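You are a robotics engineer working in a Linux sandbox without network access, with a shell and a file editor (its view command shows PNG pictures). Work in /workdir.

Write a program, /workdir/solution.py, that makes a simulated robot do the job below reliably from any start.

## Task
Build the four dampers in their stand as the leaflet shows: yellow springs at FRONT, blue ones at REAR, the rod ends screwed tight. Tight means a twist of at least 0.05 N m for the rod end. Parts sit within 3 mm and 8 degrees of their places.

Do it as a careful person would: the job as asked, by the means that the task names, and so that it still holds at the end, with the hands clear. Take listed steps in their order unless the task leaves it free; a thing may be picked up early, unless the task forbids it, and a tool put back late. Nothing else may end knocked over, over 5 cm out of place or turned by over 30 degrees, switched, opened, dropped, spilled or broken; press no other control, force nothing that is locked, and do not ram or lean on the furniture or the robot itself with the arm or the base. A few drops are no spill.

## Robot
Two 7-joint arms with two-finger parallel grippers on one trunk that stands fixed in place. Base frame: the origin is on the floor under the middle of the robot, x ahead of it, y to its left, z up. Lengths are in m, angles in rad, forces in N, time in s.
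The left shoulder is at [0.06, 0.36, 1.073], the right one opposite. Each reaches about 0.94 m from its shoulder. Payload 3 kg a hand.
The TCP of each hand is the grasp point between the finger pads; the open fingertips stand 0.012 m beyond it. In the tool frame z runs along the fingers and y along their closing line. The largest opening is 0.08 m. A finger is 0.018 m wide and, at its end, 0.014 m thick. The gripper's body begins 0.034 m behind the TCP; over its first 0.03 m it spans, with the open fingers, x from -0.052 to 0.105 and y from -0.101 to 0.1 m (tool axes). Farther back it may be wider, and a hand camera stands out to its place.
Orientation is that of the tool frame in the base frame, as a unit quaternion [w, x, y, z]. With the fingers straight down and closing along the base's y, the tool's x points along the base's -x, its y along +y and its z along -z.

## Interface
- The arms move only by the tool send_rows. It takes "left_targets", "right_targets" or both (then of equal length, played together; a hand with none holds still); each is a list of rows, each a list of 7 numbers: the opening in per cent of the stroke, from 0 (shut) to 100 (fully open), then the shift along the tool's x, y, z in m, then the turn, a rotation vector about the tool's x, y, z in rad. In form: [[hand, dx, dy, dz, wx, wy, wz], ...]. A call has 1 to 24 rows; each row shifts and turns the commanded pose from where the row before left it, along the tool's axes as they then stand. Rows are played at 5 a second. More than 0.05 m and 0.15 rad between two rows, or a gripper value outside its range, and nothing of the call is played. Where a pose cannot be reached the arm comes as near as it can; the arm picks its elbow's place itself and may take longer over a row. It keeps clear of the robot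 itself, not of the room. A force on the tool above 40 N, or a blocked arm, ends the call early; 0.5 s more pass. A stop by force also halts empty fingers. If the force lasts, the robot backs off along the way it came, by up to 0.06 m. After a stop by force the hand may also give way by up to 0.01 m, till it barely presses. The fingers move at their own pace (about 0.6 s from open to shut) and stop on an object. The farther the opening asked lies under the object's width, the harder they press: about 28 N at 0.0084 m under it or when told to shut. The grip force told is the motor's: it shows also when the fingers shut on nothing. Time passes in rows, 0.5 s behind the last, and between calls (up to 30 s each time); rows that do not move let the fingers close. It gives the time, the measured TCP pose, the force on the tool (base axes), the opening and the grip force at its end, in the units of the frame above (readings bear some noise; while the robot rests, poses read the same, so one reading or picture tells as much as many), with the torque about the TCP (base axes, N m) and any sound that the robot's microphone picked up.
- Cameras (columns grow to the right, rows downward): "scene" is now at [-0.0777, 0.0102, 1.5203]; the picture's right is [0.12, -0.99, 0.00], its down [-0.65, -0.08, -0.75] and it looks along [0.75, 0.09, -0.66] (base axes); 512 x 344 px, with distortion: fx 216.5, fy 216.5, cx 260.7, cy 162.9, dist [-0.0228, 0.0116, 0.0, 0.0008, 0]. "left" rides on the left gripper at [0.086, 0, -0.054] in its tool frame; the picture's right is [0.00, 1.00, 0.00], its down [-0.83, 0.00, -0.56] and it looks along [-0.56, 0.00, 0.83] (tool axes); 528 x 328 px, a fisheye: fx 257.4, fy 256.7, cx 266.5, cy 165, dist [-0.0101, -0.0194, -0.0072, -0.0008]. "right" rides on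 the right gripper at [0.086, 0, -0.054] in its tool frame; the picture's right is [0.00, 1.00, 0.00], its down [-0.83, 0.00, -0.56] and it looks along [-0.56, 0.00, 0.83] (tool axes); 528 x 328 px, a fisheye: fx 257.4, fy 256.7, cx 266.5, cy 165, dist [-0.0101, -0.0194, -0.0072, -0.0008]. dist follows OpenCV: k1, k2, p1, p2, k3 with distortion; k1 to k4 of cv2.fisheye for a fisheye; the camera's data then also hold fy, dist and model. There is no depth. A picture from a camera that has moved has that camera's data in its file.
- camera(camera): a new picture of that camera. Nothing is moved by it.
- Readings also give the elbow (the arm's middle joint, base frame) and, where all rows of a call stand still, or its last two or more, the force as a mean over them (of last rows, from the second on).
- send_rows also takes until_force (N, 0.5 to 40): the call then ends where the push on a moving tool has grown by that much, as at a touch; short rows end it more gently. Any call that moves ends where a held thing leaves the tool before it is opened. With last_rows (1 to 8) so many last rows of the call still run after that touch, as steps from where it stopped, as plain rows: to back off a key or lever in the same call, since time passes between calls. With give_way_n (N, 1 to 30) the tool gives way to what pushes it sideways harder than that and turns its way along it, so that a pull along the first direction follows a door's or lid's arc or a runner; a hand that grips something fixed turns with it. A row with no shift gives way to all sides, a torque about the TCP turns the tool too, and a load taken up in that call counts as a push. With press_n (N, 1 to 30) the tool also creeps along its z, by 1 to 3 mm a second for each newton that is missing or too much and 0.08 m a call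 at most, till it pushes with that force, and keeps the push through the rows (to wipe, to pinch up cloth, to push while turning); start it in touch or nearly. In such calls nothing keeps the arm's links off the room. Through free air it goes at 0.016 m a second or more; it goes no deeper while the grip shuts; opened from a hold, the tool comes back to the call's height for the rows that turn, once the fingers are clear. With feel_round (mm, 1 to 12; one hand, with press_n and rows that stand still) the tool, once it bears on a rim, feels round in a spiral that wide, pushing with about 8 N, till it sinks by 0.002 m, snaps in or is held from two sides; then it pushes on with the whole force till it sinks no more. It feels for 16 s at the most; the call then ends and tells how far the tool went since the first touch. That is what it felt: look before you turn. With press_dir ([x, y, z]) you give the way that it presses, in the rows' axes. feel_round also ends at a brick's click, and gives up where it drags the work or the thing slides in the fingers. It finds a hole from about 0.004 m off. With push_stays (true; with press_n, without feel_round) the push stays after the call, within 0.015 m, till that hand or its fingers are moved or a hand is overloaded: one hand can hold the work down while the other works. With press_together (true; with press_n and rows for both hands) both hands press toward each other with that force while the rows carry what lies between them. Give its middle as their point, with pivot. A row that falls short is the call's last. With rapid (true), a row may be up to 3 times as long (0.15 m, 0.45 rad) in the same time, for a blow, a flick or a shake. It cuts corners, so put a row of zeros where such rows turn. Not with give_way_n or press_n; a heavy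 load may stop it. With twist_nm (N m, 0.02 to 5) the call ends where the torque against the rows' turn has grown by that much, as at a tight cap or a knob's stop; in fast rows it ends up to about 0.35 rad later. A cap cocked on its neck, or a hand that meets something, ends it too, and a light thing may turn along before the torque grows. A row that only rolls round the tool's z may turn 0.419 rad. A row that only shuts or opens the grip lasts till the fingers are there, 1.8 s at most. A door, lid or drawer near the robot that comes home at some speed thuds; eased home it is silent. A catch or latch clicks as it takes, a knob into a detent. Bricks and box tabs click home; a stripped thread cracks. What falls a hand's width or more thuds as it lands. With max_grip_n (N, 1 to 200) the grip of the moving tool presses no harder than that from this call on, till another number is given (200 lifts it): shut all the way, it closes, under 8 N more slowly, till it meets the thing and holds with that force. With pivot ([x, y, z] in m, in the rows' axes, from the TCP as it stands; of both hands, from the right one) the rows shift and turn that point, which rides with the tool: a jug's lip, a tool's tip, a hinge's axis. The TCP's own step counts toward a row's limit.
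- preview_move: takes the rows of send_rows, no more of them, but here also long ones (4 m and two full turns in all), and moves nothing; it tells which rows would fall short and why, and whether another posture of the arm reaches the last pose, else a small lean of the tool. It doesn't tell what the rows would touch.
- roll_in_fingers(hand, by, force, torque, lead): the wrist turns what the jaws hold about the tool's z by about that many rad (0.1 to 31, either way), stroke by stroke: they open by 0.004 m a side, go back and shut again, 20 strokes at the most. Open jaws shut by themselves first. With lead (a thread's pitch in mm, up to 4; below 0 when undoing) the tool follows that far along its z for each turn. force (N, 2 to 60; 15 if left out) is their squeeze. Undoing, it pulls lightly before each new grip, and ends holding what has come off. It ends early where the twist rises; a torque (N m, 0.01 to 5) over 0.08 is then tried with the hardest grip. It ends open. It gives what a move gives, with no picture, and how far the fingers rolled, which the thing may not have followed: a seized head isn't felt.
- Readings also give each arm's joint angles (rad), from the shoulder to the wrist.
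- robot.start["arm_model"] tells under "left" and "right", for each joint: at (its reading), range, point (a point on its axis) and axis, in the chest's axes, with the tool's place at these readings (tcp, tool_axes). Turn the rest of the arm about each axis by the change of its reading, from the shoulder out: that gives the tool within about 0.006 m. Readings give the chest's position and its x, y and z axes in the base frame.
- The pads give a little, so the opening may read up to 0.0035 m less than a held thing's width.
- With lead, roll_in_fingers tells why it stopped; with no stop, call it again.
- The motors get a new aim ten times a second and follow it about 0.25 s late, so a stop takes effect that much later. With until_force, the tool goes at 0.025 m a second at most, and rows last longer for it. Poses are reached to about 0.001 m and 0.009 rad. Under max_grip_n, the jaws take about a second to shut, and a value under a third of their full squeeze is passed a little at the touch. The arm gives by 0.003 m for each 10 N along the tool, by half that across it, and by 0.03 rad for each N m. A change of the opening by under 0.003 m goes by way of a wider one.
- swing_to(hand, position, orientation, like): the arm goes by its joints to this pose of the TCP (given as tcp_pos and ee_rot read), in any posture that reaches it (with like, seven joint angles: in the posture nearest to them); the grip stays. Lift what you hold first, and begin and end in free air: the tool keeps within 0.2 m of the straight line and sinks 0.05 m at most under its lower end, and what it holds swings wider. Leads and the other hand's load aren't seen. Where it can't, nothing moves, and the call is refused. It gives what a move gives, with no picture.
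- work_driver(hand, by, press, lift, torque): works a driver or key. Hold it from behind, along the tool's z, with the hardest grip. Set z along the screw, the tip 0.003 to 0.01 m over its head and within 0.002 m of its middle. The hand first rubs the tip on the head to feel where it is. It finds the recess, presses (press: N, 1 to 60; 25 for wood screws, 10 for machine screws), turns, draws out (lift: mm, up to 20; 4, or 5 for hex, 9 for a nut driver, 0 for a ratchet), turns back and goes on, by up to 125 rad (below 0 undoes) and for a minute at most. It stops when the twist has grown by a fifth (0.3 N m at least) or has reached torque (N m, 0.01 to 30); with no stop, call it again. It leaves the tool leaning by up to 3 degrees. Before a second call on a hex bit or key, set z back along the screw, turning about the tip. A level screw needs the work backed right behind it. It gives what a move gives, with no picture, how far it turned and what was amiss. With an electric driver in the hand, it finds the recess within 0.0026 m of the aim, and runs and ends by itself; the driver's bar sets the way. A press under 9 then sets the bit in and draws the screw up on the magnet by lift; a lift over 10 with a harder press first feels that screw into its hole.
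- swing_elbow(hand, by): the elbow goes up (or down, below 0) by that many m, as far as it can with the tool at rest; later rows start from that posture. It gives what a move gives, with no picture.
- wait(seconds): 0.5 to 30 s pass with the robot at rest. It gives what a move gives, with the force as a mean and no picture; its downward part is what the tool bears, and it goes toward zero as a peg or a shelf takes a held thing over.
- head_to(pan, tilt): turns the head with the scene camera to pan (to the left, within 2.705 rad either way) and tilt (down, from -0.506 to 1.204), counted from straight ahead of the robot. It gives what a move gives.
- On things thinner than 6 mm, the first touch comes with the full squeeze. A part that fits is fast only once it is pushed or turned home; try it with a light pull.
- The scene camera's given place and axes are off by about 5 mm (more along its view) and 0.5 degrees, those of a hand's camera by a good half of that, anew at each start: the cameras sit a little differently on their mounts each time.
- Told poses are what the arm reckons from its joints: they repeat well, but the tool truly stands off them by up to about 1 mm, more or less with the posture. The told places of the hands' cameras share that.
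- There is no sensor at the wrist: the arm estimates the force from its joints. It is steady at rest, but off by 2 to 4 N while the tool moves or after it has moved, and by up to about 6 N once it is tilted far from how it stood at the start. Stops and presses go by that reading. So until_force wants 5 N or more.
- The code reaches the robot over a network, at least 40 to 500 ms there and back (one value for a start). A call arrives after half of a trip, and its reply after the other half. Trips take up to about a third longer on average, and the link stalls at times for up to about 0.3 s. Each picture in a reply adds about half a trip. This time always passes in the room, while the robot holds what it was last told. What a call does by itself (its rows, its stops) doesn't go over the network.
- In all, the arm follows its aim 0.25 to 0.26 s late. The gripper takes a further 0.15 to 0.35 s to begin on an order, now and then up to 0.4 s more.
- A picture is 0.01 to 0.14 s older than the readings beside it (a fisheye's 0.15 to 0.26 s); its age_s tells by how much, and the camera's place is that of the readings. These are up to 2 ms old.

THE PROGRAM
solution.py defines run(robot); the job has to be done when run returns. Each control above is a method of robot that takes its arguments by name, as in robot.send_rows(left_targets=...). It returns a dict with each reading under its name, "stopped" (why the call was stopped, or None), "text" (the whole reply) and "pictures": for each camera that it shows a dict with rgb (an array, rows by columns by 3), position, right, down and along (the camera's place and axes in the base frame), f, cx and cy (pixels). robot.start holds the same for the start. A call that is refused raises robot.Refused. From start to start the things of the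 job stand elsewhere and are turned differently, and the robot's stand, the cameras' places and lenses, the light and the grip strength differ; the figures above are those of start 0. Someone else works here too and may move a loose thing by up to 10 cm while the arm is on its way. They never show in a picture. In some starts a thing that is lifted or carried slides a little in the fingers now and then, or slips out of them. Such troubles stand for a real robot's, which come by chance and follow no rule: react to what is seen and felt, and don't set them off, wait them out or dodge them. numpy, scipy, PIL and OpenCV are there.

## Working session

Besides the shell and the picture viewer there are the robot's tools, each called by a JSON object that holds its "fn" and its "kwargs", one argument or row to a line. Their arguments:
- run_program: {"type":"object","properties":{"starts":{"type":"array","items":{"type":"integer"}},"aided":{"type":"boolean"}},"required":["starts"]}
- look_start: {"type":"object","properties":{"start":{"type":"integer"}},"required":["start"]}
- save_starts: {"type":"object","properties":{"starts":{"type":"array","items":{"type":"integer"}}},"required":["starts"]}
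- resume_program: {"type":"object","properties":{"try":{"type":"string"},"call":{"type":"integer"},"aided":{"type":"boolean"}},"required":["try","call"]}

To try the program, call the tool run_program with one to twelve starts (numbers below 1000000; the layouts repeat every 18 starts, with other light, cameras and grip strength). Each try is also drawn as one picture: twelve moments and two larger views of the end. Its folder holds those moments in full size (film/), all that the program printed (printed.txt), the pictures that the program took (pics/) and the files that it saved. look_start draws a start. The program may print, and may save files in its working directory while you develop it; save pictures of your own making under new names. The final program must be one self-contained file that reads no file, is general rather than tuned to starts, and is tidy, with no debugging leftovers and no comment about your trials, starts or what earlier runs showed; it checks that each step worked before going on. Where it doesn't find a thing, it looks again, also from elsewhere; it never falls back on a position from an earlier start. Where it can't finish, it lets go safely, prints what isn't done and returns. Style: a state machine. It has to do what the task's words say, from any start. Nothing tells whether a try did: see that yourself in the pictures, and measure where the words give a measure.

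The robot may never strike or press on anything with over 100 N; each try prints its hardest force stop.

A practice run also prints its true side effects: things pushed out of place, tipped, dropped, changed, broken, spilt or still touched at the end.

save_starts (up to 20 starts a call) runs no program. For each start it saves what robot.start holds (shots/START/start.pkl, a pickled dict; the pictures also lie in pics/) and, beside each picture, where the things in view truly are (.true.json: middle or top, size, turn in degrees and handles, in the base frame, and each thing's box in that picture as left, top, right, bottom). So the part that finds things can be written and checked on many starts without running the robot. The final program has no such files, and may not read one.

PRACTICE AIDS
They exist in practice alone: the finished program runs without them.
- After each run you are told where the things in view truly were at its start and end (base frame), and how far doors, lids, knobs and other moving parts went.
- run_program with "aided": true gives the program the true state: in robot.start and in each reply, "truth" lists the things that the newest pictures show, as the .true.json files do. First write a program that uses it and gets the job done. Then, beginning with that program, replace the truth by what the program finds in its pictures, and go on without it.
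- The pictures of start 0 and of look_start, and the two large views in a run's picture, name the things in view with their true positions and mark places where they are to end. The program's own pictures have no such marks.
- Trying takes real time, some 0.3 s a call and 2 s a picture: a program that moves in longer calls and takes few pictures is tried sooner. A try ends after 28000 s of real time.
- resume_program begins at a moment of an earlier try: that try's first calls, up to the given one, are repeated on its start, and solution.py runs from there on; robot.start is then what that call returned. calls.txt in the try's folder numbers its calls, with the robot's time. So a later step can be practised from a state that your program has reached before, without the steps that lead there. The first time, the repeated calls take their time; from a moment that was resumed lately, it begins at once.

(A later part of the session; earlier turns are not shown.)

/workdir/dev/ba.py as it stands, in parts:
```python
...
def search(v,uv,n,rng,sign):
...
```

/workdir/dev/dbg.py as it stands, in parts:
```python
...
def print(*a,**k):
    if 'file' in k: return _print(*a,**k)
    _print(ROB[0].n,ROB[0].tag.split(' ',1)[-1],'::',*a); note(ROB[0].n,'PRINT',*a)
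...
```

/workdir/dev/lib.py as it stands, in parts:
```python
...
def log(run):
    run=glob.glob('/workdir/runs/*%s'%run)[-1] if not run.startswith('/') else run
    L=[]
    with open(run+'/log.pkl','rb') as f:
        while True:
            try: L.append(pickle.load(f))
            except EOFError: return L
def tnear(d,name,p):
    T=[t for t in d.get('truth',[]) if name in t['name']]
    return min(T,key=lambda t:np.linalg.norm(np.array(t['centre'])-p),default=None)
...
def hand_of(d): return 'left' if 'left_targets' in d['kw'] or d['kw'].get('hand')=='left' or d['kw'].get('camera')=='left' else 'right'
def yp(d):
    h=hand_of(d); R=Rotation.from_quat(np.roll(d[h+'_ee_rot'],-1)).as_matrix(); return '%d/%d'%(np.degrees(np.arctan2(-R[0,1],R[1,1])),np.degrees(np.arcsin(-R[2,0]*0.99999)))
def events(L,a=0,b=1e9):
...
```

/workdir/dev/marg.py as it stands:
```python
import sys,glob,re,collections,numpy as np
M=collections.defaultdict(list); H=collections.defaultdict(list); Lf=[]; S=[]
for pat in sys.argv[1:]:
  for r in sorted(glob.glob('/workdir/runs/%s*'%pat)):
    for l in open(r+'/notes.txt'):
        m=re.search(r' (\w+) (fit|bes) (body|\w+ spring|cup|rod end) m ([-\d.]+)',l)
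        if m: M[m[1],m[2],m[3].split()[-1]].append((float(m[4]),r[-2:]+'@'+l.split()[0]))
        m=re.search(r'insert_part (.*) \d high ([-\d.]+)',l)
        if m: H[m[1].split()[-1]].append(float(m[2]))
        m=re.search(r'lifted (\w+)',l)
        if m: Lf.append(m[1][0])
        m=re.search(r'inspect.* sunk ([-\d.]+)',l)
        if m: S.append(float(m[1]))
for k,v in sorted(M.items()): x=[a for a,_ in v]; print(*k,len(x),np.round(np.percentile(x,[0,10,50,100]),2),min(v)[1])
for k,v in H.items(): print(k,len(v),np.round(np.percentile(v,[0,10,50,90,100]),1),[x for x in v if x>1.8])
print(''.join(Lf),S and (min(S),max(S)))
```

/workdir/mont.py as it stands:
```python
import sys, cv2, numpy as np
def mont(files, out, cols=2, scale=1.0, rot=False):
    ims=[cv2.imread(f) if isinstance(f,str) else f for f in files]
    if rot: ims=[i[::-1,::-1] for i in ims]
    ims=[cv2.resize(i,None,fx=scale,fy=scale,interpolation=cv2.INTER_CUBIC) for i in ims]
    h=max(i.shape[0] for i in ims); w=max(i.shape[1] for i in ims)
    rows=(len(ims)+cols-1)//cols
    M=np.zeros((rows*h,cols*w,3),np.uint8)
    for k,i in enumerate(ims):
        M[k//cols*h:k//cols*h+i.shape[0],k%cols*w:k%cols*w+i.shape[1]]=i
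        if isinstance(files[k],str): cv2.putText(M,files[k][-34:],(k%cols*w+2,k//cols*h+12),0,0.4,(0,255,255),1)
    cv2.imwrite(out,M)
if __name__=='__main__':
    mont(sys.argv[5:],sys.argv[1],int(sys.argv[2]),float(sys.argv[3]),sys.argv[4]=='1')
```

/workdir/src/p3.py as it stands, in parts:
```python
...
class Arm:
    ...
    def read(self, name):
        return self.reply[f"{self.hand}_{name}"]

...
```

{"fn": "run_program", "kwargs": {
  "starts": [1,2,12,14,15,46,48,49],
  "aided": true
}}

```text
start 1: the program ran to its end; ended at 2245 s after 1250 calls; force stops 0; side effects: none; picture: runs/052_start1/film.png
truly, at the start (base frame, m): damper body middle [0.837, 0.321, 0.793], turned -98.0 degrees; damper spring middle [0.734, 0.309, 0.778], turned -126.0 degrees; spring cup middle [0.824, -0.196, 0.758], turned -72.0 degrees; damper body middle [0.831, 0.277, 0.793], turned -98.0 degrees; damper spring middle [0.682, 0.237, 0.778], turned -126.0 degrees; spring cup middle [0.837, -0.238, 0.758], turned -72.0 degrees; damper body middle [0.825, 0.234, 0.793], turned -98.0 degrees; damper spring middle [0.656, 0.202, 0.778], turned -126.0 degrees; spring cup middle [0.851, -0.28, 0.758], turned -72.0 degrees; damper body middle [0.82, 0.19, 0.793], turned -98.0 degrees; damper spring middle [0.708, 0.273, 0.778], turned -126.0 degrees; spring cup middle [0.864, -0.322, 0.758], turned -72.0 degrees; rod end middle [0.782, -0.209, 0.765], turned -72.0 degrees; rod end middle [0.795, -0.251, 0.765], turned -72.0 degrees; rod end middle [0.809, -0.293, 0.765], turned -72.0 degrees; rod end middle [0.822, -0.335, 0.765], turned -72.0 degrees
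truly, at the end (base frame, m): damper body middle [0.765, -0.049, 0.797], turned -95.0 degrees; damper spring middle [0.766, 0.062, 0.804], turned -137.0 degrees; spring cup middle [0.765, -0.049, 0.832], turned -78.0 degrees; damper body middle [0.765, 0.007, 0.797], turned -95.0 degrees; damper spring middle [0.765, 0.118, 0.804], turned -135.0 degrees; spring cup middle [0.766, 0.007, 0.832], turned -45.0 degrees; damper body middle [0.765, 0.119, 0.797], turned -95.0 degrees; damper spring middle [0.766, 0.007, 0.804], turned -138.0 degrees; spring cup middle [0.765, 0.062, 0.832], turned -34.0 degrees; damper body middle [0.765, 0.063, 0.797], turned -95.0 degrees; damper spring middle [0.765, -0.049, 0.804], turned -147.0 degrees; spring cup middle [0.765, 0.118, 0.832], turned -27.0 degrees; rod end middle [0.765, -0.049, 0.852], turned -43.0 degrees; rod end middle [0.765, 0.119, 0.852], turned -17.0 degrees; rod end middle [0.765, 0.007, 0.852], turned -35.0 degrees; rod end middle [0.765, 0.063, 0.852], turned -19.0 degrees

start 2: the program ran to its end; ended at 1841 s after 1238 calls; force stops 0; side effects: none; picture: runs/052_start2/film.png
truly, at the start (base frame, m): damper body middle [0.833, 0.368, 0.793], turned -69.0 degrees; damper spring middle [0.664, 0.403, 0.778], turned -73.0 degrees; spring cup middle [0.66, -0.11, 0.758], turned -75.0 degrees; damper body middle [0.849, 0.327, 0.793], turned -69.0 degrees; damper spring middle [0.69, 0.318, 0.778], turned -73.0 degrees; spring cup middle [0.672, -0.153, 0.758], turned -75.0 degrees; damper body middle [0.864, 0.286, 0.793], turned -69.0 degrees; damper spring middle [0.703, 0.276, 0.778], turned -73.0 degrees; spring cup middle [0.684, -0.195, 0.758], turned -75.0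 degrees; damper body middle [0.88, 0.245, 0.793], turned -69.0 degrees; damper spring middle [0.677, 0.36, 0.778], turned -73.0 degrees; spring cup middle [0.695, -0.238, 0.758], turned -75.0 degrees; rod end middle [0.618, -0.122, 0.765], turned -75.0 degrees; rod end middle [0.629, -0.164, 0.765], turned -75.0 degrees; rod end middle [0.641, -0.207, 0.765], turned -75.0 degrees; rod end middle [0.653, -0.249, 0.765], turned -75.0 degrees
truly, at the end (base frame, m): damper body middle [0.765, -0.049, 0.797], turned -95.0 degrees; damper spring middle [0.765, 0.062, 0.804], turned -56.0 degrees; spring cup middle [0.765, -0.049, 0.832], turned -79.0 degrees; damper body middle [0.765, 0.007, 0.797], turned -95.0 degrees; damper spring middle [0.765, 0.119, 0.804], turned -66.0 degrees; spring cup middle [0.765, 0.007, 0.832], turned -48.0 degrees; damper body middle [0.765, 0.063, 0.797], turned -95.0 degrees; damper spring middle [0.765, 0.007, 0.804], turned -87.0 degrees; spring cup middle [0.765, 0.062, 0.832], turned -30.0 degrees; damper body middle [0.765, 0.119, 0.797], turned -95.0 degrees; damper spring middle [0.765, -0.049, 0.804], turned -99.0 degrees; spring cup middle [0.765, 0.119, 0.832], turned -36.0 degrees; rod end middle [0.765, 0.007, 0.852], turned -37.0 degrees; rod end middle [0.765, 0.063, 0.852], turned -17.0 degrees; rod end middle [0.765, -0.049, 0.852], turned -54.0 degrees; rod end middle [0.765, 0.119, 0.852], turned 162.0 degrees

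start 12: the program ran to its end; ended at 2156 s after 1427 calls; force stops 0; side effects: none; picture: runs/052_start12/film.png
truly, at the start (base frame, m): damper body middle [0.808, 0.382, 0.793], turned -92.0 degrees; damper spring middle [0.612, 0.322, 0.778], turned -71.0 degrees; spring cup middle [0.789, -0.215, 0.758], turned -113.0 degrees; damper body middle [0.806, 0.339, 0.793], turned -92.0 degrees; damper spring middle [0.641, 0.238, 0.778], turned -71.0 degrees; spring cup middle [0.771, -0.255, 0.758], turned -113.0 degrees; damper body middle [0.804, 0.295, 0.793], turned -92.0 degrees; damper spring middle [0.655, 0.197, 0.778], turned -71.0 degrees; spring cup middle [0.754, -0.295, 0.758], turned -113.0 degrees; damper body middle [0.802, 0.251, 0.793], turned -92.0 degrees; damper spring middle [0.626, 0.28, 0.778], turned -71.0 degrees; spring cup middle [0.736, -0.336, 0.758], turned -113.0 degrees; rod end middle [0.749, -0.197, 0.765], turned -113.0 degrees; rod end middle [0.731, -0.238, 0.765], turned -113.0 degrees; rod end middle [0.714, -0.278, 0.765], turned -113.0 degrees; rod end middle [0.696, -0.318, 0.765], turned -113.0 degrees
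truly, at the end (base frame, m): damper body middle [0.765, -0.049, 0.797], turned -95.0 degrees; damper spring middle [0.764, 0.119, 0.804], turned -52.0 degrees; spring cup middle [0.765, 0.119, 0.832], turned -104.0 degrees; damper body middle [0.765, 0.006, 0.797], turned -91.0 degrees; damper spring middle [0.765, 0.063, 0.804], turned 127.0 degrees; spring cup middle [0.765, 0.063, 0.832], turned -99.0 degrees; damper body middle [0.765, 0.119, 0.797], turned -95.0 degrees; damper spring middle [0.764, 0.007, 0.804], turned -79.0 degrees; spring cup middle [0.764, 0.006, 0.832], turned -120.0 degrees; damper body middle [0.765, 0.063, 0.797], turned -94.0 degrees; damper spring middle [0.765, -0.049, 0.804], turned -77.0 degrees; spring cup middle [0.764, -0.049, 0.832], turned -83.0 degrees; rod end middle [0.765, 0.063, 0.852], turned 158.0 degrees; rod end middle [0.765, 0.006, 0.852], turned 138.0 degrees; rod end middle [0.765, 0.119, 0.852], turned 157.0 degrees; rod end middle [0.765, -0.049, 0.852], turned 134.0 degrees

start 14: the program ran to its end; ended at 2057 s after 1299 calls; force stops 0; side effects: none; picture: runs/052_start14/film.png
truly, at the start (base frame, m): damper body middle [0.853, 0.402, 0.793], turned -72.0 degrees; damper spring middle [0.626, 0.266, 0.778], turned -93.0 degrees; spring cup middle [0.755, -0.23, 0.758], turned -112.0 degrees; damper body middle [0.867, 0.36, 0.793], turned -72.0 degrees; damper spring middle [0.622, 0.178, 0.778], turned -93.0 degrees; spring cup middle [0.739, -0.271, 0.758], turned -112.0 degrees; damper body middle [0.881, 0.319, 0.793], turned -72.0 degrees; damper spring middle [0.62, 0.134, 0.778], turned -93.0 degrees; spring cup middle [0.722, -0.312, 0.758], turned -112.0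 degrees; damper body middle [0.895, 0.277, 0.793], turned -72.0 degrees; damper spring middle [0.624, 0.222, 0.778], turned -93.0 degrees; spring cup middle [0.706, -0.353, 0.758], turned -112.0 degrees; rod end middle [0.714, -0.214, 0.765], turned -112.0 degrees; rod end middle [0.698, -0.255, 0.765], turned -112.0 degrees; rod end middle [0.681, -0.296, 0.765], turned -112.0 degrees; rod end middle [0.665, -0.337, 0.765], turned -112.0 degrees
truly, at the end (base frame, m): damper body middle [0.765, -0.049, 0.797], turned -95.0 degrees; damper spring middle [0.765, 0.063, 0.804], turned -125.0 degrees; spring cup middle [0.765, 0.118, 0.832], turned -106.0 degrees; damper body middle [0.765, 0.007, 0.797], turned -95.0 degrees; damper spring middle [0.765, 0.118, 0.804], turned -136.0 degrees; spring cup middle [0.765, 0.063, 0.832], turned -90.0 degrees; damper body middle [0.765, 0.063, 0.797], turned -95.0 degrees; damper spring middle [0.764, 0.007, 0.804], turned -108.0 degrees; spring cup middle [0.765, 0.007, 0.832], turned -133.0 degrees; damper body middle [0.765, 0.119, 0.797], turned -95.0 degrees; damper spring middle [0.764, -0.049, 0.804], turned -58.0 degrees; spring cup middle [0.765, -0.049, 0.832], turned -123.0 degrees; rod end middle [0.765, 0.063, 0.852], turned 164.0 degrees; rod end middle [0.765, 0.007, 0.852], turned 144.0 degrees; rod end middle [0.765, 0.119, 0.852], turned 167.0 degrees; rod end middle [0.765, -0.049, 0.852], turned 138.0 degrees

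start 15: the program ran to its end; ended at 2714 s after 1287 calls; force stops 14, the hardest at 56 N; side effects: none; picture: runs/052_start15/film.png
truly, at the start (base frame, m): damper body middle [0.775, 0.372, 0.793], turned -66.0 degrees; damper spring middle [0.672, 0.242, 0.778], turned -88.0 degrees; spring cup middle [0.658, -0.125, 0.758], turned -73.0 degrees; damper body middle [0.793, 0.332, 0.793], turned -66.0 degrees; damper spring middle [0.675, 0.154, 0.778], turned -88.0 degrees; spring cup middle [0.67, -0.167, 0.758], turned -73.0 degrees; damper body middle [0.811, 0.292, 0.793], turned -66.0 degrees; damper spring middle [0.677, 0.11, 0.778], turned -88.0 degrees; spring cup middle [0.683, -0.209, 0.758], turned -73.0 degrees; damper body middle [0.829, 0.251, 0.793], turned -66.0 degrees; damper spring middle [0.674, 0.198, 0.778], turned -88.0 degrees; spring cup middle [0.695, -0.251, 0.758], turned -73.0 degrees; rod end middle [0.615, -0.137, 0.765], turned -73.0 degrees; rod end middle [0.628, -0.179, 0.765], turned -73.0 degrees; rod end middle [0.641, -0.221, 0.765], turned -73.0 degrees; rod end middle [0.653, -0.264, 0.765], turned -73.0 degrees
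truly, at the end (base frame, m): damper body middle [0.765, -0.049, 0.797], turned -90.0 degrees; damper spring middle [0.626, -0.015, 0.752], turned -100.0 degrees; spring cup middle [0.766, -0.05, 0.832], turned -85.0 degrees; damper body middle [0.765, 0.007, 0.797], turned -90.0 degrees; damper spring middle [0.764, 0.119, 0.804], turned -55.0 degrees; spring cup middle [0.766, 0.007, 0.832], turned -38.0 degrees; damper body middle [0.617, -0.013, 0.753], turned -102.0 degrees; damper spring middle [0.766, 0.007, 0.804], turned -87.0 degrees; spring cup middle [0.655, -0.02, 0.752], turned 79.0 degrees; damper body middle [0.765, 0.119, 0.797], turned -90.0 degrees; damper spring middle [0.766, -0.05, 0.804], turned -101.0 degrees; spring cup middle [0.765, 0.12, 0.832], turned -30.0 degrees; rod end middle [0.674, -0.024, 0.751], turned 80.0 degrees; rod end middle [0.628, -0.179, 0.765], turned -74.0 degrees; rod end middle [0.64, -0.221, 0.765], turned -74.0 degrees; rod end middle [0.765, 0.119, 0.856], turned -161.0 degrees

start 46: the program ran to its end; ended at 2492 s after 1420 calls; force stops 0; side effects: sk spring3 on the floor; picture: runs/052_start46/film.png
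truly, at the start (base frame, m): damper body middle [0.782, 0.331, 0.793], turned -81.0 degrees; damper spring middle [0.609, 0.317, 0.778], turned -63.0 degrees; spring cup middle [0.801, -0.121, 0.758], turned -82.0 degrees; damper body middle [0.789, 0.287, 0.793], turned -81.0 degrees; damper spring middle [0.649, 0.239, 0.778], turned -63.0 degrees; spring cup middle [0.807, -0.165, 0.758], turned -82.0 degrees; damper body middle [0.796, 0.244, 0.793], turned -81.0 degrees; damper spring middle [0.669, 0.2, 0.778], turned -63.0 degrees; spring cup middle [0.814, -0.208, 0.758], turned -82.0 degrees; damper body middle [0.802, 0.2, 0.793], turned -81.0 degrees; damper spring middle [0.629, 0.278, 0.778], turned -63.0 degrees; spring cup middle [0.82, -0.252, 0.758], turned -82.0 degrees; rod end middle [0.757, -0.128, 0.765], turned -82.0 degrees; rod end middle [0.764, -0.171, 0.765], turned -82.0 degrees; rod end middle [0.77, -0.215, 0.765], turned -82.0 degrees; rod end middle [0.777, -0.258, 0.765], turned -82.0 degrees
truly, at the end (base frame, m): damper body middle [0.765, -0.049, 0.797], turned -95.0 degrees; damper spring middle [0.766, 0.119, 0.804], turned -58.0 degrees; spring cup middle [0.766, 0.118, 0.832], turned -108.0 degrees; damper body middle [0.765, 0.007, 0.797], turned -90.0 degrees; damper spring middle [0.765, 0.062, 0.804], turned -71.0 degrees; spring cup middle [0.765, -0.05, 0.832], turned -61.0 degrees; damper body middle [0.765, 0.063, 0.797], turned -94.0 degrees; damper spring middle [0.766, -0.05, 0.804], turned -86.0 degrees; spring cup middle [0.814, -0.208, 0.758], turned -82.0 degrees; damper body middle [0.765, 0.119, 0.797], turned -94.0 degrees; damper spring middle [0.286, -0.171, 0.012], turned -178.0 degrees; spring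 cup middle [0.765, 0.062, 0.832], turned -84.0 degrees; rod end middle [0.757, -0.128, 0.765], turned -82.0 degrees; rod end middle [0.765, -0.049, 0.852], turned -38.0 degrees; rod end middle [0.765, 0.119, 0.852], turned 169.0 degrees; rod end middle [0.765, 0.063, 0.852], turned -6.0 degrees

start 48: the program ran to its end; ended at 2053 s after 1280 calls; force stops 0; side effects: none; picture: runs/052_start48/film.png
truly, at the start (base frame, m): damper body middle [0.807, 0.383, 0.793], turned -92.0 degrees; damper spring middle [0.612, 0.322, 0.778], turned -71.0 degrees; spring cup middle [0.789, -0.214, 0.758], turned -113.0 degrees; damper body middle [0.806, 0.339, 0.793], turned -92.0 degrees; damper spring middle [0.64, 0.239, 0.778], turned -71.0 degrees; spring cup middle [0.772, -0.255, 0.758], turned -113.0 degrees; damper body middle [0.804, 0.295, 0.793], turned -92.0 degrees; damper spring middle [0.655, 0.197, 0.778], turned -71.0 degrees; spring cup middle [0.754, -0.295, 0.758], turned -113.0 degrees; damper body middle [0.802, 0.251, 0.793], turned -92.0 degrees; damper spring middle [0.626, 0.28, 0.778], turned -71.0 degrees; spring cup middle [0.737, -0.336, 0.758], turned -113.0 degrees; rod end middle [0.749, -0.197, 0.765], turned -113.0 degrees; rod end middle [0.731, -0.237, 0.765], turned -113.0 degrees; rod end middle [0.714, -0.278, 0.765], turned -113.0 degrees; rod end middle [0.696, -0.318, 0.765], turned -113.0 degrees
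truly, at the end (base frame, m): damper body middle [0.765, -0.049, 0.797], turned -94.0 degrees; damper spring middle [0.765, 0.119, 0.804], turned -56.0 degrees; spring cup middle [0.765, 0.119, 0.832], turned -106.0 degrees; damper body middle [0.765, 0.007, 0.797], turned -95.0 degrees; damper spring middle [0.766, 0.063, 0.804], turned -59.0 degrees; spring cup middle [0.766, 0.063, 0.832], turned -107.0 degrees; damper body middle [0.765, 0.119, 0.797], turned -95.0 degrees; damper spring middle [0.765, 0.007, 0.804], turned -85.0 degrees; spring cup middle [0.765, 0.007, 0.832], turned -126.0 degrees; damper body middle [0.765, 0.063, 0.797], turned -95.0 degrees; damper spring middle [0.765, -0.05, 0.804], turned -96.0 degrees; spring cup middle [0.765, -0.049, 0.832], turned -116.0 degrees; rod end middle [0.765, 0.063, 0.852], turned 167.0 degrees; rod end middle [0.765, 0.007, 0.852], turned 145.0 degrees; rod end middle [0.765, 0.119, 0.852], turned 169.0 degrees; rod end middle [0.765, -0.049, 0.852], turned 136.0 degrees

start 49: the program ran to its end; ended at 1966 s after 1236 calls; force stops 0; side effects: none; picture: runs/052_start49/film.png
truly, at the start (base frame, m): damper body middle [0.88, 0.319, 0.793], turned -108.0 degrees; damper spring middle [0.74, 0.409, 0.778], turned -116.0 degrees; spring cup middle [0.688, -0.091, 0.758], turned -87.0 degrees; damper body middle [0.867, 0.277, 0.793], turned -108.0 degrees; damper spring middle [0.7, 0.33, 0.778], turned -116.0 degrees; spring cup middle [0.69, -0.135, 0.758], turned -87.0 degrees; damper body middle [0.853, 0.236, 0.793], turned -108.0 degrees; damper spring middle [0.681, 0.291, 0.778], turned -116.0 degrees; spring cup middle [0.691, -0.179, 0.758], turned -87.0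 degrees; damper body middle [0.839, 0.194, 0.793], turned -108.0 degrees; damper spring middle [0.72, 0.37, 0.778], turned -116.0 degrees; spring cup middle [0.693, -0.223, 0.758], turned -87.0 degrees; rod end middle [0.644, -0.093, 0.765], turned -87.0 degrees; rod end middle [0.646, -0.137, 0.765], turned -87.0 degrees; rod end middle [0.648, -0.181, 0.765], turned -87.0 degrees; rod end middle [0.65, -0.225, 0.765], turned -87.0 degrees
truly, at the end (base frame, m): damper body middle [0.765, -0.049, 0.797], turned -95.0 degrees; damper spring middle [0.765, 0.062, 0.804], turned -136.0 degrees; spring cup middle [0.765, 0.118, 0.832], turned -104.0 degrees; damper body middle [0.765, 0.063, 0.797], turned -95.0 degrees; damper spring middle [0.765, 0.118, 0.804], turned -134.0 degrees; spring cup middle [0.765, 0.062, 0.832], turned -103.0 degrees; damper body middle [0.765, 0.118, 0.797], turned -94.0 degrees; damper spring middle [0.765, 0.006, 0.804], turned -135.0 degrees; spring cup middle [0.765, -0.049, 0.832], turned -69.0 degrees; damper body middle [0.765, 0.007, 0.797], turned -95.0 degrees; damper spring middle [0.765, -0.049, 0.804], turned -126.0 degrees; spring cup middle [0.765, 0.006, 0.832], turned -44.0 degrees; rod end middle [0.765, 0.063, 0.852], turned 153.0 degrees; rod end middle [0.765, -0.049, 0.852], turned 135.0 degrees; rod end middle [0.765, 0.118, 0.852], turned -175.0 degrees; rod end middle [0.765, 0.007, 0.852], turned -42.0 degrees
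```

```bash
cd /workdir; python3 dev/story.py 052 | cut -c1-170 | head -90; python3 dev/marg.py 052
```

```text
== runs/052_start1
1250 All four dampers are built and tight.
== runs/052_start12
175 STOP stopped in row 6 (left hand): the held thing left the tool
175 carry: the ysp slipped out of the fingers -> [689 263 752] y-74 t90
201 ysp 1 ms ysp m 0.96 [663.1 256.5 750.7] yaw 17 lean 90 err [-1 1 -1] y-74 t90
201 ysp 1 GRASP hold_out left [663.1 256.5 750.7] cost 1.9 open 34 16/0 -89/89 [650. 32.2 956. ] w 80.0
614 run_down: the jaws do not go over the rod end's eye
1360 inspect: the rod end is not seen on its rod
1427 All four dampers are built and tight.
== runs/052_start14
222 STOP stopped in row 9 (left hand): the held thing left the tool
223 carry: the bsp slipped out of the fingers -> [678 173 752] y-93 t90
253 bsp 3 ms bsp m 1.00 [704.1 173.3 752.8] yaw 177 lean 89 err [1 2 1] y-93 t90
253 bsp 3 GRASP hold_out left [704.1 173.3 752.8] cost 1.6 open 34 -3/0 89/-89 [650. 32.9 956. ] w 79.6
1299 All four dampers are built and tight.
== runs/052_start15
197 STOP stopped in row 5 (left hand): the held thing left the tool
197 carry: the ysp slipped out of the fingers -> tray
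438 check: the rod end is not seen in its place
466 body 1 ms body m 0.55 [777. 59.6 764.1] yaw 5 lean 98 err [-1 1 0] y-90 t98
466 body 1 GRASP lay_aside left [777. 59.6 764.1] cost 4.0 open 28 4/11 0/11 [602.5 -5. 756.4] w 79.9
501 body 1 ms body m 0.53 [601.8 -5.5 753.1] yaw -0 lean 91 err [ 0 -2 0] y-89 t91
501 body 1 GRASP hold_out left [601.8 -5.5 753.1] cost 1.9 open 28 0/0 -90/89 [650. 34.2 930. ] w 79.9
522 take_over: the right hand did not get to [0.7 0. 1. ]
564 body 1 ms body m 0.53 [597.1 -6.5 754. ] yaw -1 lean 95 err [-1 -2 -3] y-88 t91
564 body 1 GRASP hold_out left [597.1 -6.5 754. ] cost 1.8 open 28 0/0 -90/89 [650. 35.5 930.2] w 79.9
585 take_over: the right hand did not get to [0.7 0. 1. ]
628 body 1 ms body m 0.54 [590.9 -3.8 756.6] yaw -8 lean 103 err [-1 -5 -6] y-92 t91
628 body 1 GRASP hold_out left [590.9 -3.8 756.6] cost 1.9 open 28 -8/0 -89/89 [650. 38.1 931. ] w 79.9
648 take_over: the right hand did not get to [0.6 0. 1. ]
688 body 1 ms body m 0.52 [585.1 -5.2 746.6] yaw -5 lean 80 err [2 0 3] y-99 t91
688 body 1 GRASP hold_out left [585.1 -5.2 746.6] cost 6.7 open 28 -5/0 -89/80 [650. 34.9 930. ] w 79.9
709 take_over: the right hand did not get to [0.6 0. 1. ]
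750 body 1 ms body m 0.53 [582.2 -4.8 753.2] yaw -3 lean 91 err [0 1 0] y-97 t91
750 body 1 GRASP hold_out left [582.2 -4.8 753.2] cost 3.9 open 28 -3/0 -89/89 [650. 34.6 930. ] w 79.6
771 take_over: the right hand did not get to [0.7 0. 1. ]
814 body 1 ms body m 0.54 [582.8 -4.4 753.7] yaw -4 lean 93 err [-1 -1 -1] y-94 t91
814 body 1 GRASP hold_out left [582.8 -4.4 753.7] cost 2.6 open 28 -4/0 -90/89 [650. 35.2 930.1] w 79.6
838 take_over: the right hand did not get to [0.6 0. 1. ]
879 body 1 ms body m 0.53 [582.4 -6.6 752.8] yaw -7 lean 88 err [ 0 -3 2] y-95 t91
879 body 1 GRASP hold_out right [582.4 -6.6 752.8] cost 2.0 open 28 -7/0 89/88 [650. 35.5 930. ] w 79.6
902 take_over: the left hand did not get to [0.7 0. 1. ]
946 body 1 ms body m 0.43 [580.5 -9.7 748.8] yaw 5 lean 66 err [-4 5 16] y-95 t91
960 body 1 ms body m 0.52 [578.8 -8. 754.6] yaw -4 lean 94 err [-1 0 -1] y-95 t91
960 body 1 GRASP hold_out left [578.8 -8. 754.6] cost 2.3 open 28 -3/0 -89/89 [650. 35. 930.1] w 79.6
983 take_over: the right hand did not get to [0.7 0. 1. ]
1023 body 1 ms body m 0.54 [578.7 -6.7 757.6] yaw -11 lean 100 err [-1 -4 -2] y-94 t91
1023 body 1 GRASP hold_out left [578.7 -6.7 757.6] cost 2.4 open 28 -10/0 -90/89 [650. 39.1 930.6] w 79.9
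1044 take_over: the right hand did not get to [0.6 0. 1. ]
1107 rod end 2 GRASP lay_aside right [757.6 17.7 746. ] cost 89.5 open 38 -173/-40 180/-40 [650. 7.5 746.6] w 79.9
1115 pick: the right hand did not get to [0.8 0. 0.8]
1152 rod end 2 GRASP lay_aside right [756. -39.5 747.4] cost 31.3 open 38 -176/-40 180/-40 [650. 7.2 744.1] w 79.9
1157 pick: the right hand did not get to [ 0.8 -0.1 0.8]
1200 rod end 2 GRASP lay_aside left [758.2 -5.2 743.2] cost 83.9 open 38 177/-40 179/-40 [650. -17.4 744.4] w 79.6
1208 pick: the left hand did not get to [0.8 0. 0.8]
1262 rod end 2 GRASP lay_aside right [757.3 16.4 745.7] cost 50.5 open 38 -177/-40 -180/-40 [650. 7. 744.2] w 79.9
1270 STOP stopped in row 7 (right hand): the force on the tool passed its limit at 40 N (the reading
1274 STOP stopped in row 1 (right hand): the force on the tool passed its limit at 40 N (the reading
1276 STOP stopped in row 3 (right hand): the force on the tool passed its limit at 56 N (the reading
1276 lay_aside: the right hand did not get to [0.8 0. 0.9]
1277 STOP stopped in row 3 (right hand): the force on the tool passed its limit at 52 N (the reading
1277 recover: the right hand did not get to [0.8 0. 0.9]
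1278 STOP stopped in row 3 (right hand): the force on the tool passed its limit at 50 N (the reading
1278 recover: the right hand did not get to [0.8 0. 0.9]
1279 STOP stopped in row 3 (right hand): the force on the tool passed its limit at 51 N (the reading
1279 recover: the right hand did not get to [0.8 0. 0.9]
1280 STOP stopped in row 3 (right hand): the force on the tool passed its limit at 53 N (the reading
1280 recover: the right hand did not get to [0.8 0. 0.9]
1281 STOP stopped in row 3 (right hand): the force on the tool passed its limit at 46 N (the reading
1281 recover: the right hand did not get to [0.8 0. 0.9]
1282 STOP stopped in row 3 (right hand): the force on the tool passed its limit at 54 N (the reading
1282 recover: the right hand did not get to [0.8 0. 0.9]
1283 STOP stopped in row 3 (right hand): the force on the tool passed its limit at 53 N (the reading
1283 recover: the right hand did not get to [0.8 0. 0.9]
1284 STOP stopped in row 3 (right hand): the force on the tool passed its limit at 46 N (the reading
1284 recover: the right hand did not get to [0.8 0. 0.9]
1285 STOP stopped in row 3 (right hand): the force on the tool passed its limit at 52 N (the reading
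1285 recover: the right hand did not get to [0.8 0. 0.9]
1286 STOP stopped in row 3 (right hand): the force on the tool passed its limit at 52 N (the reading
1286 recover: the right hand did not get to [0.8 0. 0.9]
1287 STOP stopped in row 3 (right hand): the force on the tool passed its limit at 52 N (the reading
1287 finish: the right hand did not get to [0.8 0. 0.9]
== runs/052_start2
1238 All four dampers are built and tight.
== runs/052_start46
220 STOP stopped in row 6 (left hand): the held thing left the tool
220 carry: the bsp slipped out of the fingers -> [ 286 -171   12] y-178 t90
301 choose: no bsp is seen that a hand can get at
330 choose: no bsp is seen that a hand can get at
check_part bes body 32 [0.51 0.58 0.66 0.8 ] 46@107
check_part bes cup 31 [0.91 0.93 0.99 1.  ] 46@616
check_part bes end 29 [0.22 0.9  0.96 0.99] 15@438
check_part bes spring 31 [1. 1. 1. 1.] 12@241
find_in_fingers fit body 32 [0.62 0.68 0.79 0.89] 12@118
find_in_fingers fit cup 31 [0.32 0.42 0.58 0.84] 15@317
find_in_fingers fit end 31 [0.14 0.35 0.5  0.8 ] 14@451
find_in_fingers fit spring 31 [0.8  0.87 1.   1.  ] 48@245
find_on_damper fit body 24 [0.15 0.19 0.6  0.63] 15@448
find_on_damper fit cup 5 [0.17 0.49 0.98 1.  ] 15@448
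find_on_damper fit end 13 [0.33 0.42 0.79 0.84] 15@1216
find_on_damper fit spring 15 [0.   0.   0.03 0.13] 46@230
measure_eye fit end 58 [0.2  0.78 0.85 0.92] 12@1360
measure_lug fit body 9 [0.3  0.45 0.68 0.71] 15@640
measure_stray fit body 11 [0.43 0.52 0.53 0.55] 15@946
measure_stray fit end 13 [0.54 0.55 0.79 0.92] 15@1087
measure_stray fit spring 2 [0.96 0.96 0.98 1.  ] 12@201
next_seat fit end 405 [0.16 0.42 0.64 1.  ] 14@589
pick_part fit body 42 [0.43 0.49 0.73 0.87] 15@469
pick_part fit cup 35 [0.47 0.75 0.93 0.99] 12@1392
pick_part fit end 34 [0.4  0.62 0.92 1.  ] 15@1113
pick_part fit spring 35 [0.86 0.95 1.   1.  ] 14@168
run_down bes end 374 [0.78 0.9  0.99 1.  ] 46@1192
take_over fit body 9 [0.35 0.37 0.43 0.49] 15@980
take_over fit spring 2 [0.82 0.82 0.84 0.87] 12@218
body 32 [-0.8 -0.4 -0.   0.6  0.8] []
spring 31 [-1.1 -0.9 -0.3  0.5  0.9] []
cup 31 [-1.7 -0.9  0.8  1.9  2.5] [1.9, 2.1, 2.5, 1.9]
end 60 [-1.8 -0.8 -0.1  0.6  3.2] [3.2, 3.1]
TTTTTTTTTTTTTTTTTTTTTTTTTTTTT (3.9, 5.3)
```

```bash
cd /workdir && cat > tmp/t.py <<'E'
exec(open('dev/lib.py').read())
def dd(r,a,b,names=('end','body')):
  L=log(r); print('==',r)
  for d in L:
    if a<=d['n']<=b:
        h=hand_of(d)
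        if d['call']!='camera': p=np.array(d[h+'_tcp_pos'])
        print(d['n'],d['tag'][:6],'cam' if d['call']=='camera' else '%.1f r%d %s w%.1f g%.0f %s F%s'%(d['time'],len(d['kw'].get(h+'_targets',[])),np.round(p*1e3,1),d[h+'_gripper_width']*1e3,d[h+'_grasp_force'],yp(d),d[h+'_contact_force']),*[t and '%s y%d t%d'%((np.array(t['centre'])*1e3).astype(int),t['yaw'],t['tilt']) for t in [tnear(d,n,p) for n in names]],(d.get('stopped') or '')[11:60])
if __name__=='__main__' and len(sys.argv)>1:
    for a in sys.argv[1:]:
        r,a,b,*n=a.split(','); dd(r,int(a),int(b),n or ('end','body'))
E
cp tmp/t.py dev/dd.py; python3 dev/dd.py 052_start15,424,439 052_start46,214,221,spring 052_start12,604,615
```

```text
== 052_start15
424 carry_ 730.4 r4 [764.1  62.1 892.9] w8.6 g26 29/11 F[1.0, 0.5, 0.2] [763  61 888] y29 t0 [765  63 797] y-90 t0 
425 insert cam [763  61 888] y29 t0 [765  63 797] y-90 t0 
426 insert 732.4 r4 [764.3  64.  869.2] w8.6 g27 29/11 F[0.3, 0.9, 1.8] [763  63 864] y29 t0 [765  63 797] y-90 t0 
427 insert 734.0 r4 [764.5  63.7 861. ] w8.6 g26 29/11 F[0.2, 0.0, 3.7] [764  63 856] y29 t1 [765  63 798] y-90 t1 
428 insert 735.1 r2 [764.6  63.7 861. ] w8.6 g26 29/11 F[0.4, 0.3, 4.7] [764  63 856] y29 t1 [765  63 798] y-90 t1 
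429 insert 736.4 r3 [764.5  63.4 863. ] w8.6 g26 29/11 F[1.4, -0.3, -1.1] [763  62 858] y29 t1 [765  63 799] y-90 t1 
430 insert cam [763  62 858] y29 t1 [765  63 799] y-90 t1 
431 insert 738.4 r4 [764.3  63.4 867.9] w8.6 g26 29/11 F[2.0, 0.4, -0.3] [763  62 863] y29 t1 [765  63 805] y-90 t1 
432 insert cam [763  62 863] y29 t1 [765  63 804] y-90 t1 
433 insert 740.3 r4 [764.1  63.5 860.7] w8.6 g26 29/11 F[2.3, -0.3, 3.0] [763  63 856] y29 t1 [765  63 798] y-90 t1 
434 insert 741.4 r2 [764.1  63.5 860.7] w8.6 g26 29/11 F[2.6, -0.3, 4.4] [763  63 856] y29 t1 [765  63 798] y-90 t1 
435 insert 742.8 r3 [764.   63.4 860.8] w8.6 g26 29/11 F[2.9, 0.1, 1.5] [763  62 856] y29 t1 [764  63 798] y-90 t1 
436 insert 745.5 r8 [764.   63.4 860.8] w21.6 g0 29/11 F[2.4, 0.5, 1.3] [765 119 856] y-161 t0 [765 119 797] y-90 t0 
437 check_ 747.5 r6 [764.1  63.2 894.8] w21.6 g0 29/11 F[1.3, -0.2, 0.3] [765 119 856] y-161 t0 [765 119 797] y-90 t0 
438 check_ cam [765 119 856] y-161 t0 [765 119 797] y-90 t0 
439 recove 750.6 r8 [764.1  63.2 894.6] w29.5 g0 29/11 F[1.9, -1.0, 0.7] [765 119 856] y-161 t0 [765 119 797] y-90 t0 
== 052_start46
214 pick_p 353.3 r7 [629.8 279.  794.8] w34.6 g0 -2/11 F[1.4, 0.6, 0.5] [629 278 778] y-63 t0 
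215 pick_p 354.4 r2 [629.7 279.  794.8] w34.6 g0 -2/11 F[1.5, 0.7, 0.5] [629 278 778] y-63 t0 
216 pick_p 355.6 r2 [629.7 279.  794.7] w34.6 g0 -2/11 F[1.8, 1.0, 0.6] [629 278 778] y-63 t0 
217 pick_p 356.8 r2 [629.6 279.  793.5] w34.6 g0 -2/11 F[2.1, 1.1, 0.7] [629 278 778] y-63 t0 
218 pick_p 359.5 r8 [629.6 278.9 793.6] w23.2 g24 -2/11 F[2.3, 0.5, 0.1] [629 279 778] y-61 t1 
219 carry_ 361.2 r5 [630.  279.  824.2] w23.2 g23 -2/11 F[1.1, 0.5, -1.1] [630 280 809] y-61 t1 
220 carry_ 364.3 r6 [591.1 268.4 823.6] w18.6 g0 -2/11 F[1.2, 1.7, -1.4] [669 200 778] y-63 t0 row 6 (left hand): the held thing left the tool; 
221 recove 367.0 r8 [591.1 268.3 823.6] w26.6 g0 -2/11 F[1.2, 1.9, -1.4] [669 200 778] y-63 t0 
== 052_start12
604 run_do 932.5 r3 [763.7 -47.8 870.4] w11.8 g0 85/0 F[1.3, -1.6, 2.0] [764 -49 854] y-69 t1 [765 -49 798] y-95 t1 
605 run_do 933.6 r3 [763.5 -47.4 870.4] w11.8 g1 45/0 F[0.4, -0.9, 1.6] [764 -48 854] y-109 t1 [764 -49 798] y-95 t1 
606 run_do 934.8 r3 [763.5 -48.1 870.3] w11.8 g0 5/0 F[1.5, -0.9, 2.0] [764 -48 854] y-149 t1 [764 -49 798] y-95 t1 
607 run_do 936.1 r4 [763.9 -47.6 870.5] w11.5 g0 26/0 F[0.3, -2.1, 0.7] [765 -49 854] y-148 t0 [765 -49 797] y-95 t0 
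608 run_do 937.7 r5 [763.5 -47.7 884.3] w11.5 g0 26/0 F[1.9, -1.3, 1.1] [765 -49 854] y-148 t0 [765 -49 797] y-95 t0 
609 run_do 943.1 r24 [763.7 -47.5 884.1] w11.5 g0 -153/0 F[1.2, -1.7, 2.1] [765 -49 854] y-148 t0 [765 -49 797] y-95 t0 
610 run_do cam [765 -49 854] y-148 t0 [765 -49 797] y-95 t0 
611 run_do 944.2 r2 [763.9 -47.9 881.2] w11.5 g0 -153/0 F[1.2, -1.2, 1.7] [765 -49 854] y-148 t0 [765 -49 797] y-95 t0 
612 run_do 945.2 r2 [763.9 -47.9 881.3] w11.5 g0 -153/0 F[1.2, -1.3, 1.2] [765 -49 854] y-148 t0 [765 -49 797] y-95 t0 
613 run_do 946.1 r2 [763.7 -46.6 881.5] w11.5 g0 -153/0 F[1.2, -2.2, 0.9] [765 -49 854] y-148 t0 [765 -49 797] y-95 t0 
614 run_do 947.7 r5 [764.3 -46.6 878.5] w11.5 g0 -153/0 F[0.9, -2.2, 7.1] [766 -49 854] y-148 t0 [765 -49 798] y-95 t0 
615 recove 950.5 r8 [764.2 -46.6 879. ] w20.5 g0 -153/0 F[2.0, -2.0, 3.0] [767 -53 854] y-148 t2 [766 -51 798] y-94 t2 
```

```bash
cd /workdir && cat > tmp/t.py <<'E'
exec(open('dev/lib.py').read())
for r in sorted(glob.glob('/workdir/runs/05[02]*')):
    L=log(r); print(r[-12:]); events(L)
E
python3 tmp/t.py | cut -c1-150 | grep -B1 lean | grep -v '^--'; python3 - <<'E'
import glob,re
A=[]
for r in sorted(glob.glob('/workdir/runs/0[345]*/notes.txt')):
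    h=None
    for l in open(r):
        if ' held ' in l: h=None
        m=re.search(r'insert_part rod end \d high ([-\d.]+)',l)
        if m and h is None: h=float(m[1])
        m=re.search(r'lifted (\w+)',l)
        if m and h is not None: A.append((h,m[1][0],r[14:17]+r[23:25])); h=None
print('F',sorted((h,r) for h,k,r in A if k=='F')); T=sorted(h for h,k,r in A if k=='T'); print('T',len(T),T[:8],T[-12:])
E
```

```text
/050_start31
57 carry_part body 3 socket 3 lean [766. -40. 799.] 12 [766.1 -50.3 858.3] -20/17
/052_start12
616 recover tightening 3 socket 3 lean [774. -61. 799.] 20 [763.4 -47.3 929.8] -153/0
633 straighten tightening 3 socket 3 ok [764. -49. 798.] 1 [764.8 -48.  840.9] 0/11
948 tighten tightening 2 socket 2 lean [754.  16. 799.] 18 [764.    7.1 869. ] -45/0
1376 straighten inspection 2 socket 2 ok [763.   6. 799.] 3 [764.3   7.1 839.2] 39/5
1382 straighten inspection 2 socket 2 lean [775.  23. 799.] 26 [764.3   7.7 837.9] 39/5
/052_start15
473 pick_part body 1 socket 0 lean [763. 120. 798.] 4 [822.5  62.1 762.8] 3/11
474 pick_part body 1 socket 0 ok [763. 120. 798.] 3 [822.4  62.1 762.8] 2/11
1114 pick_part rod end 2 socket 3 lean [769. -50. 798.] 5 [763.9   3.2 784.6] -173/-40
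/052_start48
672 run_down tightening 2 socket 2 lean [754.  10. 800.] 15 [763.5   6.9 871.5] -26/0
F [(-3.6, '04612'), (-1.0, '04615'), (-0.9, '04615'), (-0.8, '04615'), (-0.7, '0371/'), (-0.4, '04614'), (-0.3, '04614'), (-0.1, '04613'), (0.5, '04615'), (0.7, '04612'), (0.7, '04612'), (1.0, '0347/'), (1.1, '04612'), (1.3, '04612'), (1.4, '0347/'), (1.4, '04612'), (1.5, '04612'), (2.0, '04615'), (2.1, '04615'), (2.5, '04612'), (2.6, '04612'), (2.9, '04615'), (2.9, '05033')]
T 70 [-4.7, -1.8, -1.8, -1.4, -1.3, -1.1, -1.1, -1.1] [0.3, 0.4, 0.6, 0.6, 0.6, 0.6, 0.6, 0.8, 1.0, 1.0, 1.2, 2.7]
```

```bash
cd /workdir && python3 dev/dd.py 052_start48,668,682 052_start12,941,952 052_start12,1374,1384 | cut -c1-150
```

```text
== 052_start48
668 run_do 1083.0 r2 [763.7   7.5 882.8] w11.0 g0 13/0 F[0.4, 0.3, 0.6] [765   7 856] y-170 t0 [765   7 797] y-90 t0 
669 run_do 1084.0 r2 [763.7   7.4 882.7] w11.0 g0 13/0 F[0.4, 0.4, 0.6] [765   7 856] y-170 t0 [765   7 797] y-90 t0 
670 run_do 1085.7 r5 [763.7   7.  876.6] w11.0 g0 13/0 F[-0.3, -0.4, 0.2] [765   7 856] y-170 t0 [765   7 797] y-90 t0 
671 run_do 1086.9 r3 [763.7   7.3 871.9] w11.0 g0 13/0 F[-0.6, -0.9, 0.5] [765   7 856] y-170 t0 [765   7 797] y-90 t0 
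672 run_do 1088.2 r3 [763.5   6.9 871.5] w11.0 g0 -26/0 F[-1.0, -0.2, -0.7] [739  15 856] y148 t15 [754  10 800] y-91 t15 
673 run_do 1089.5 r3 [763.2   6.8 871.4] w11.0 g0 -66/0 F[-0.1, 0.9, -0.4] [739  15 856] y148 t16 [754  10 800] y-91 t16 
674 run_do 1090.7 r3 [763.4   6.5 871.3] w11.0 g0 -106/0 F[-1.0, -0.2, 0.8] [738  16 856] y148 t16 [753  11 800] y-91 t16 
675 run_do 1091.8 r2 [763.5   6.6 871.9] w11.0 g0 -134/0 F[-0.7, -0.7, 0.7] [738  16 856] y148 t16 [753  11 800] y-91 t16 
676 run_do 1093.2 r4 [763.6   7.  871.6] w11.0 g0 -114/0 F[-0.6, 0.0, 1.0] [738  16 856] y148 t16 [753  11 800] y-91 t16 
677 run_do 1094.9 r5 [763.5   7.1 885.5] w11.0 g0 -114/0 F[-0.9, 0.4, 0.1] [738  16 856] y148 t16 [753  11 800] y-91 t16 
678 run_do 1100.3 r24 [763.7   7.2 885.6] w11.0 g0 65/0 F[-0.5, 0.7, -0.8] [738  16 856] y148 t16 [753  11 800] y-91 t16 
679 run_do cam [738  16 856] y148 t16 [753  11 800] y-91 t16 
680 recove 1103.2 r8 [763.6   7.2 885.4] w20.0 g0 65/0 F[-0.5, 0.8, -0.8] [738  16 856] y148 t16 [753  11 800] y-91 t16 
681 recove 1104.9 r5 [763.2   7.2 929.5] w20.0 g0 65/0 F[-2.1, 1.3, -0.2] [738  16 856] y148 t16 [753  11 800] y-91 t16 
682 examin 1109.5 r20 [757.4  18.9 930. ] w80.0 g0 -62/5 F[-0.8, -0.9, 1.0] [738  16 856] y148 t16 [753  11 800] y-91 t16 
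== 052_start12
941 tighte 1437.7 r1 [763.7   6.9 868.9] w9.9 g5 -34/0 F[-0.2, -0.4, 0.6] [765   5 852] y163 t1 [765   6 798] y-97 t1 
942 tighte 1438.4 r1 [763.8   7.1 868.9] w10.2 g4 -38/0 F[0.8, 0.7, -0.9] [765   6 852] y160 t1 [765   6 798] y-98 t1 
943 tighte 1439.2 r1 [763.8   7.  868.9] w10.2 g5 -43/0 F[0.1, -1.1, 1.0] [764   6 852] y156 t1 [765   6 798] y-98 t1 
944 tighte 1439.9 r1 [763.9   7.  868.9] w10.2 g5 -47/0 F[0.8, 0.2, -2.1] [764   6 852] y153 t1 [765   6 798] y-98 t1 
945 tighte 1441.5 r1 [764.    7.1 868.9] w10.2 g8 -52/0 F[-0.5, 1.3, 0.1] [764   6 852] y149 t1 [765   6 798] y-97 t1 
946 tighte 1442.2 r1 [764.    7.1 868.9] w10.2 g7 -57/0 F[0.6, -0.2, 0.6] [764   6 852] y144 t1 [765   6 798] y-98 t1 
947 tighte 1443.0 r1 [764.1   7.2 868.9] w9.6 g6 -51/0 F[0.3, -1.3, -0.3] [765   5 852] y145 t1 [765   6 798] y-97 t1 
948 tighte 1444.2 r1 [764.    7.1 869. ] w22.7 g0 -45/0 F[0.0, -0.1, -1.4] [742  27 850] y138 t18 [754  16 799] y-93 t18 row 1 (left hand): the held t
949 tighte 1445.4 r3 [763.8   7.3 869. ] w9.3 g0 -34/0 F[0.9, -0.4, -1.8] [743  27 851] y138 t18 [755  16 799] y-93 t18 
950 tighte 1446.9 r5 [763.7   7.4 883.2] w9.3 g0 -34/0 F[-0.4, -0.6, -1.5] [743  27 851] y138 t18 [755  16 799] y-93 t18 
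951 find_e 1448.5 r5 [763.9   7.7 929.6] w9.3 g0 -34/0 F[-0.9, 0.5, 0.4] [743  27 851] y138 t18 [755  16 799] y-93 t18 
952 find_e 1450.5 r7 [760.4  78.3 930.4] w80.0 g0 -74/5 F[-2.3, -1.4, -0.2] [765  63 856] y-158 t0 [765  63 797] y-90 t0 
== 052_start12
1374 pick_p 2068.0 r8 [747.8  27.7 837.3] w24.0 g27 39/7 F[-0.1, 1.2, 1.8] [742  28 850] y139 t19 [755  16 799] y-93 t19 
1375 straig 2071.6 r15 [763.8   7.1 843.7] w24.0 g26 39/5 F[-0.1, -0.5, -0.5] [760   5 858] y138 t3 [763   6 804] y-92 t3 
1376 straig 2072.5 r2 [764.3   7.1 839.2] w24.0 g27 39/5 F[-1.4, 0.3, -1.3] [761   5 853] y138 t3 [763   6 799] y-92 t3 
1377 straig 2073.5 r2 [764.2   7.2 839.2] w24.0 g27 39/5 F[-0.6, 1.1, -0.9] [761   5 853] y138 t3 [763   6 799] y-92 t3 
1378 straig 2074.4 r2 [764.4   7.7 838. ] w24.0 g27 39/5 F[-0.1, -0.2, -0.7] [761   5 852] y138 t3 [763   6 798] y-92 t3 
1379 straig 2075.4 r2 [764.4   7.7 837.9] w23.7 g27 39/5 F[-0.1, -1.7, 1.5] [761   5 852] y138 t3 [763   6 798] y-92 t3 
1380 straig 2076.4 r2 [764.5   7.7 837.8] w23.7 g27 39/5 F[-0.1, -1.0, 3.7] [761   5 852] y138 t2 [763   6 798] y-92 t3 
1381 straig 2077.5 r3 [764.4   7.7 837.9] w23.7 g27 39/5 F[0.6, -0.5, 1.0] [761   5 852] y138 t3 [763   6 798] y-92 t3 
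1382 straig 2080.1 r8 [764.3   7.7 837.9] w33.9 g0 39/5 F[0.6, -1.4, -1.5] [787  43 847] y139 t26 [775  23 799] y-89 t26 
1383 examin 2082.4 r9 [764.7   7.6 929.8] w33.9 g0 39/5 F[0.8, 0.3, -0.4] [787  43 847] y139 t26 [775  23 799] y-89 t26 
1384 examin 2087.2 r21 [764.7  23.  930.4] w79.7 g0 -91/5 F[-0.3, 0.0, -0.2] [765  63 852] y158 t0 [775  23 799] y-89 t26 
```

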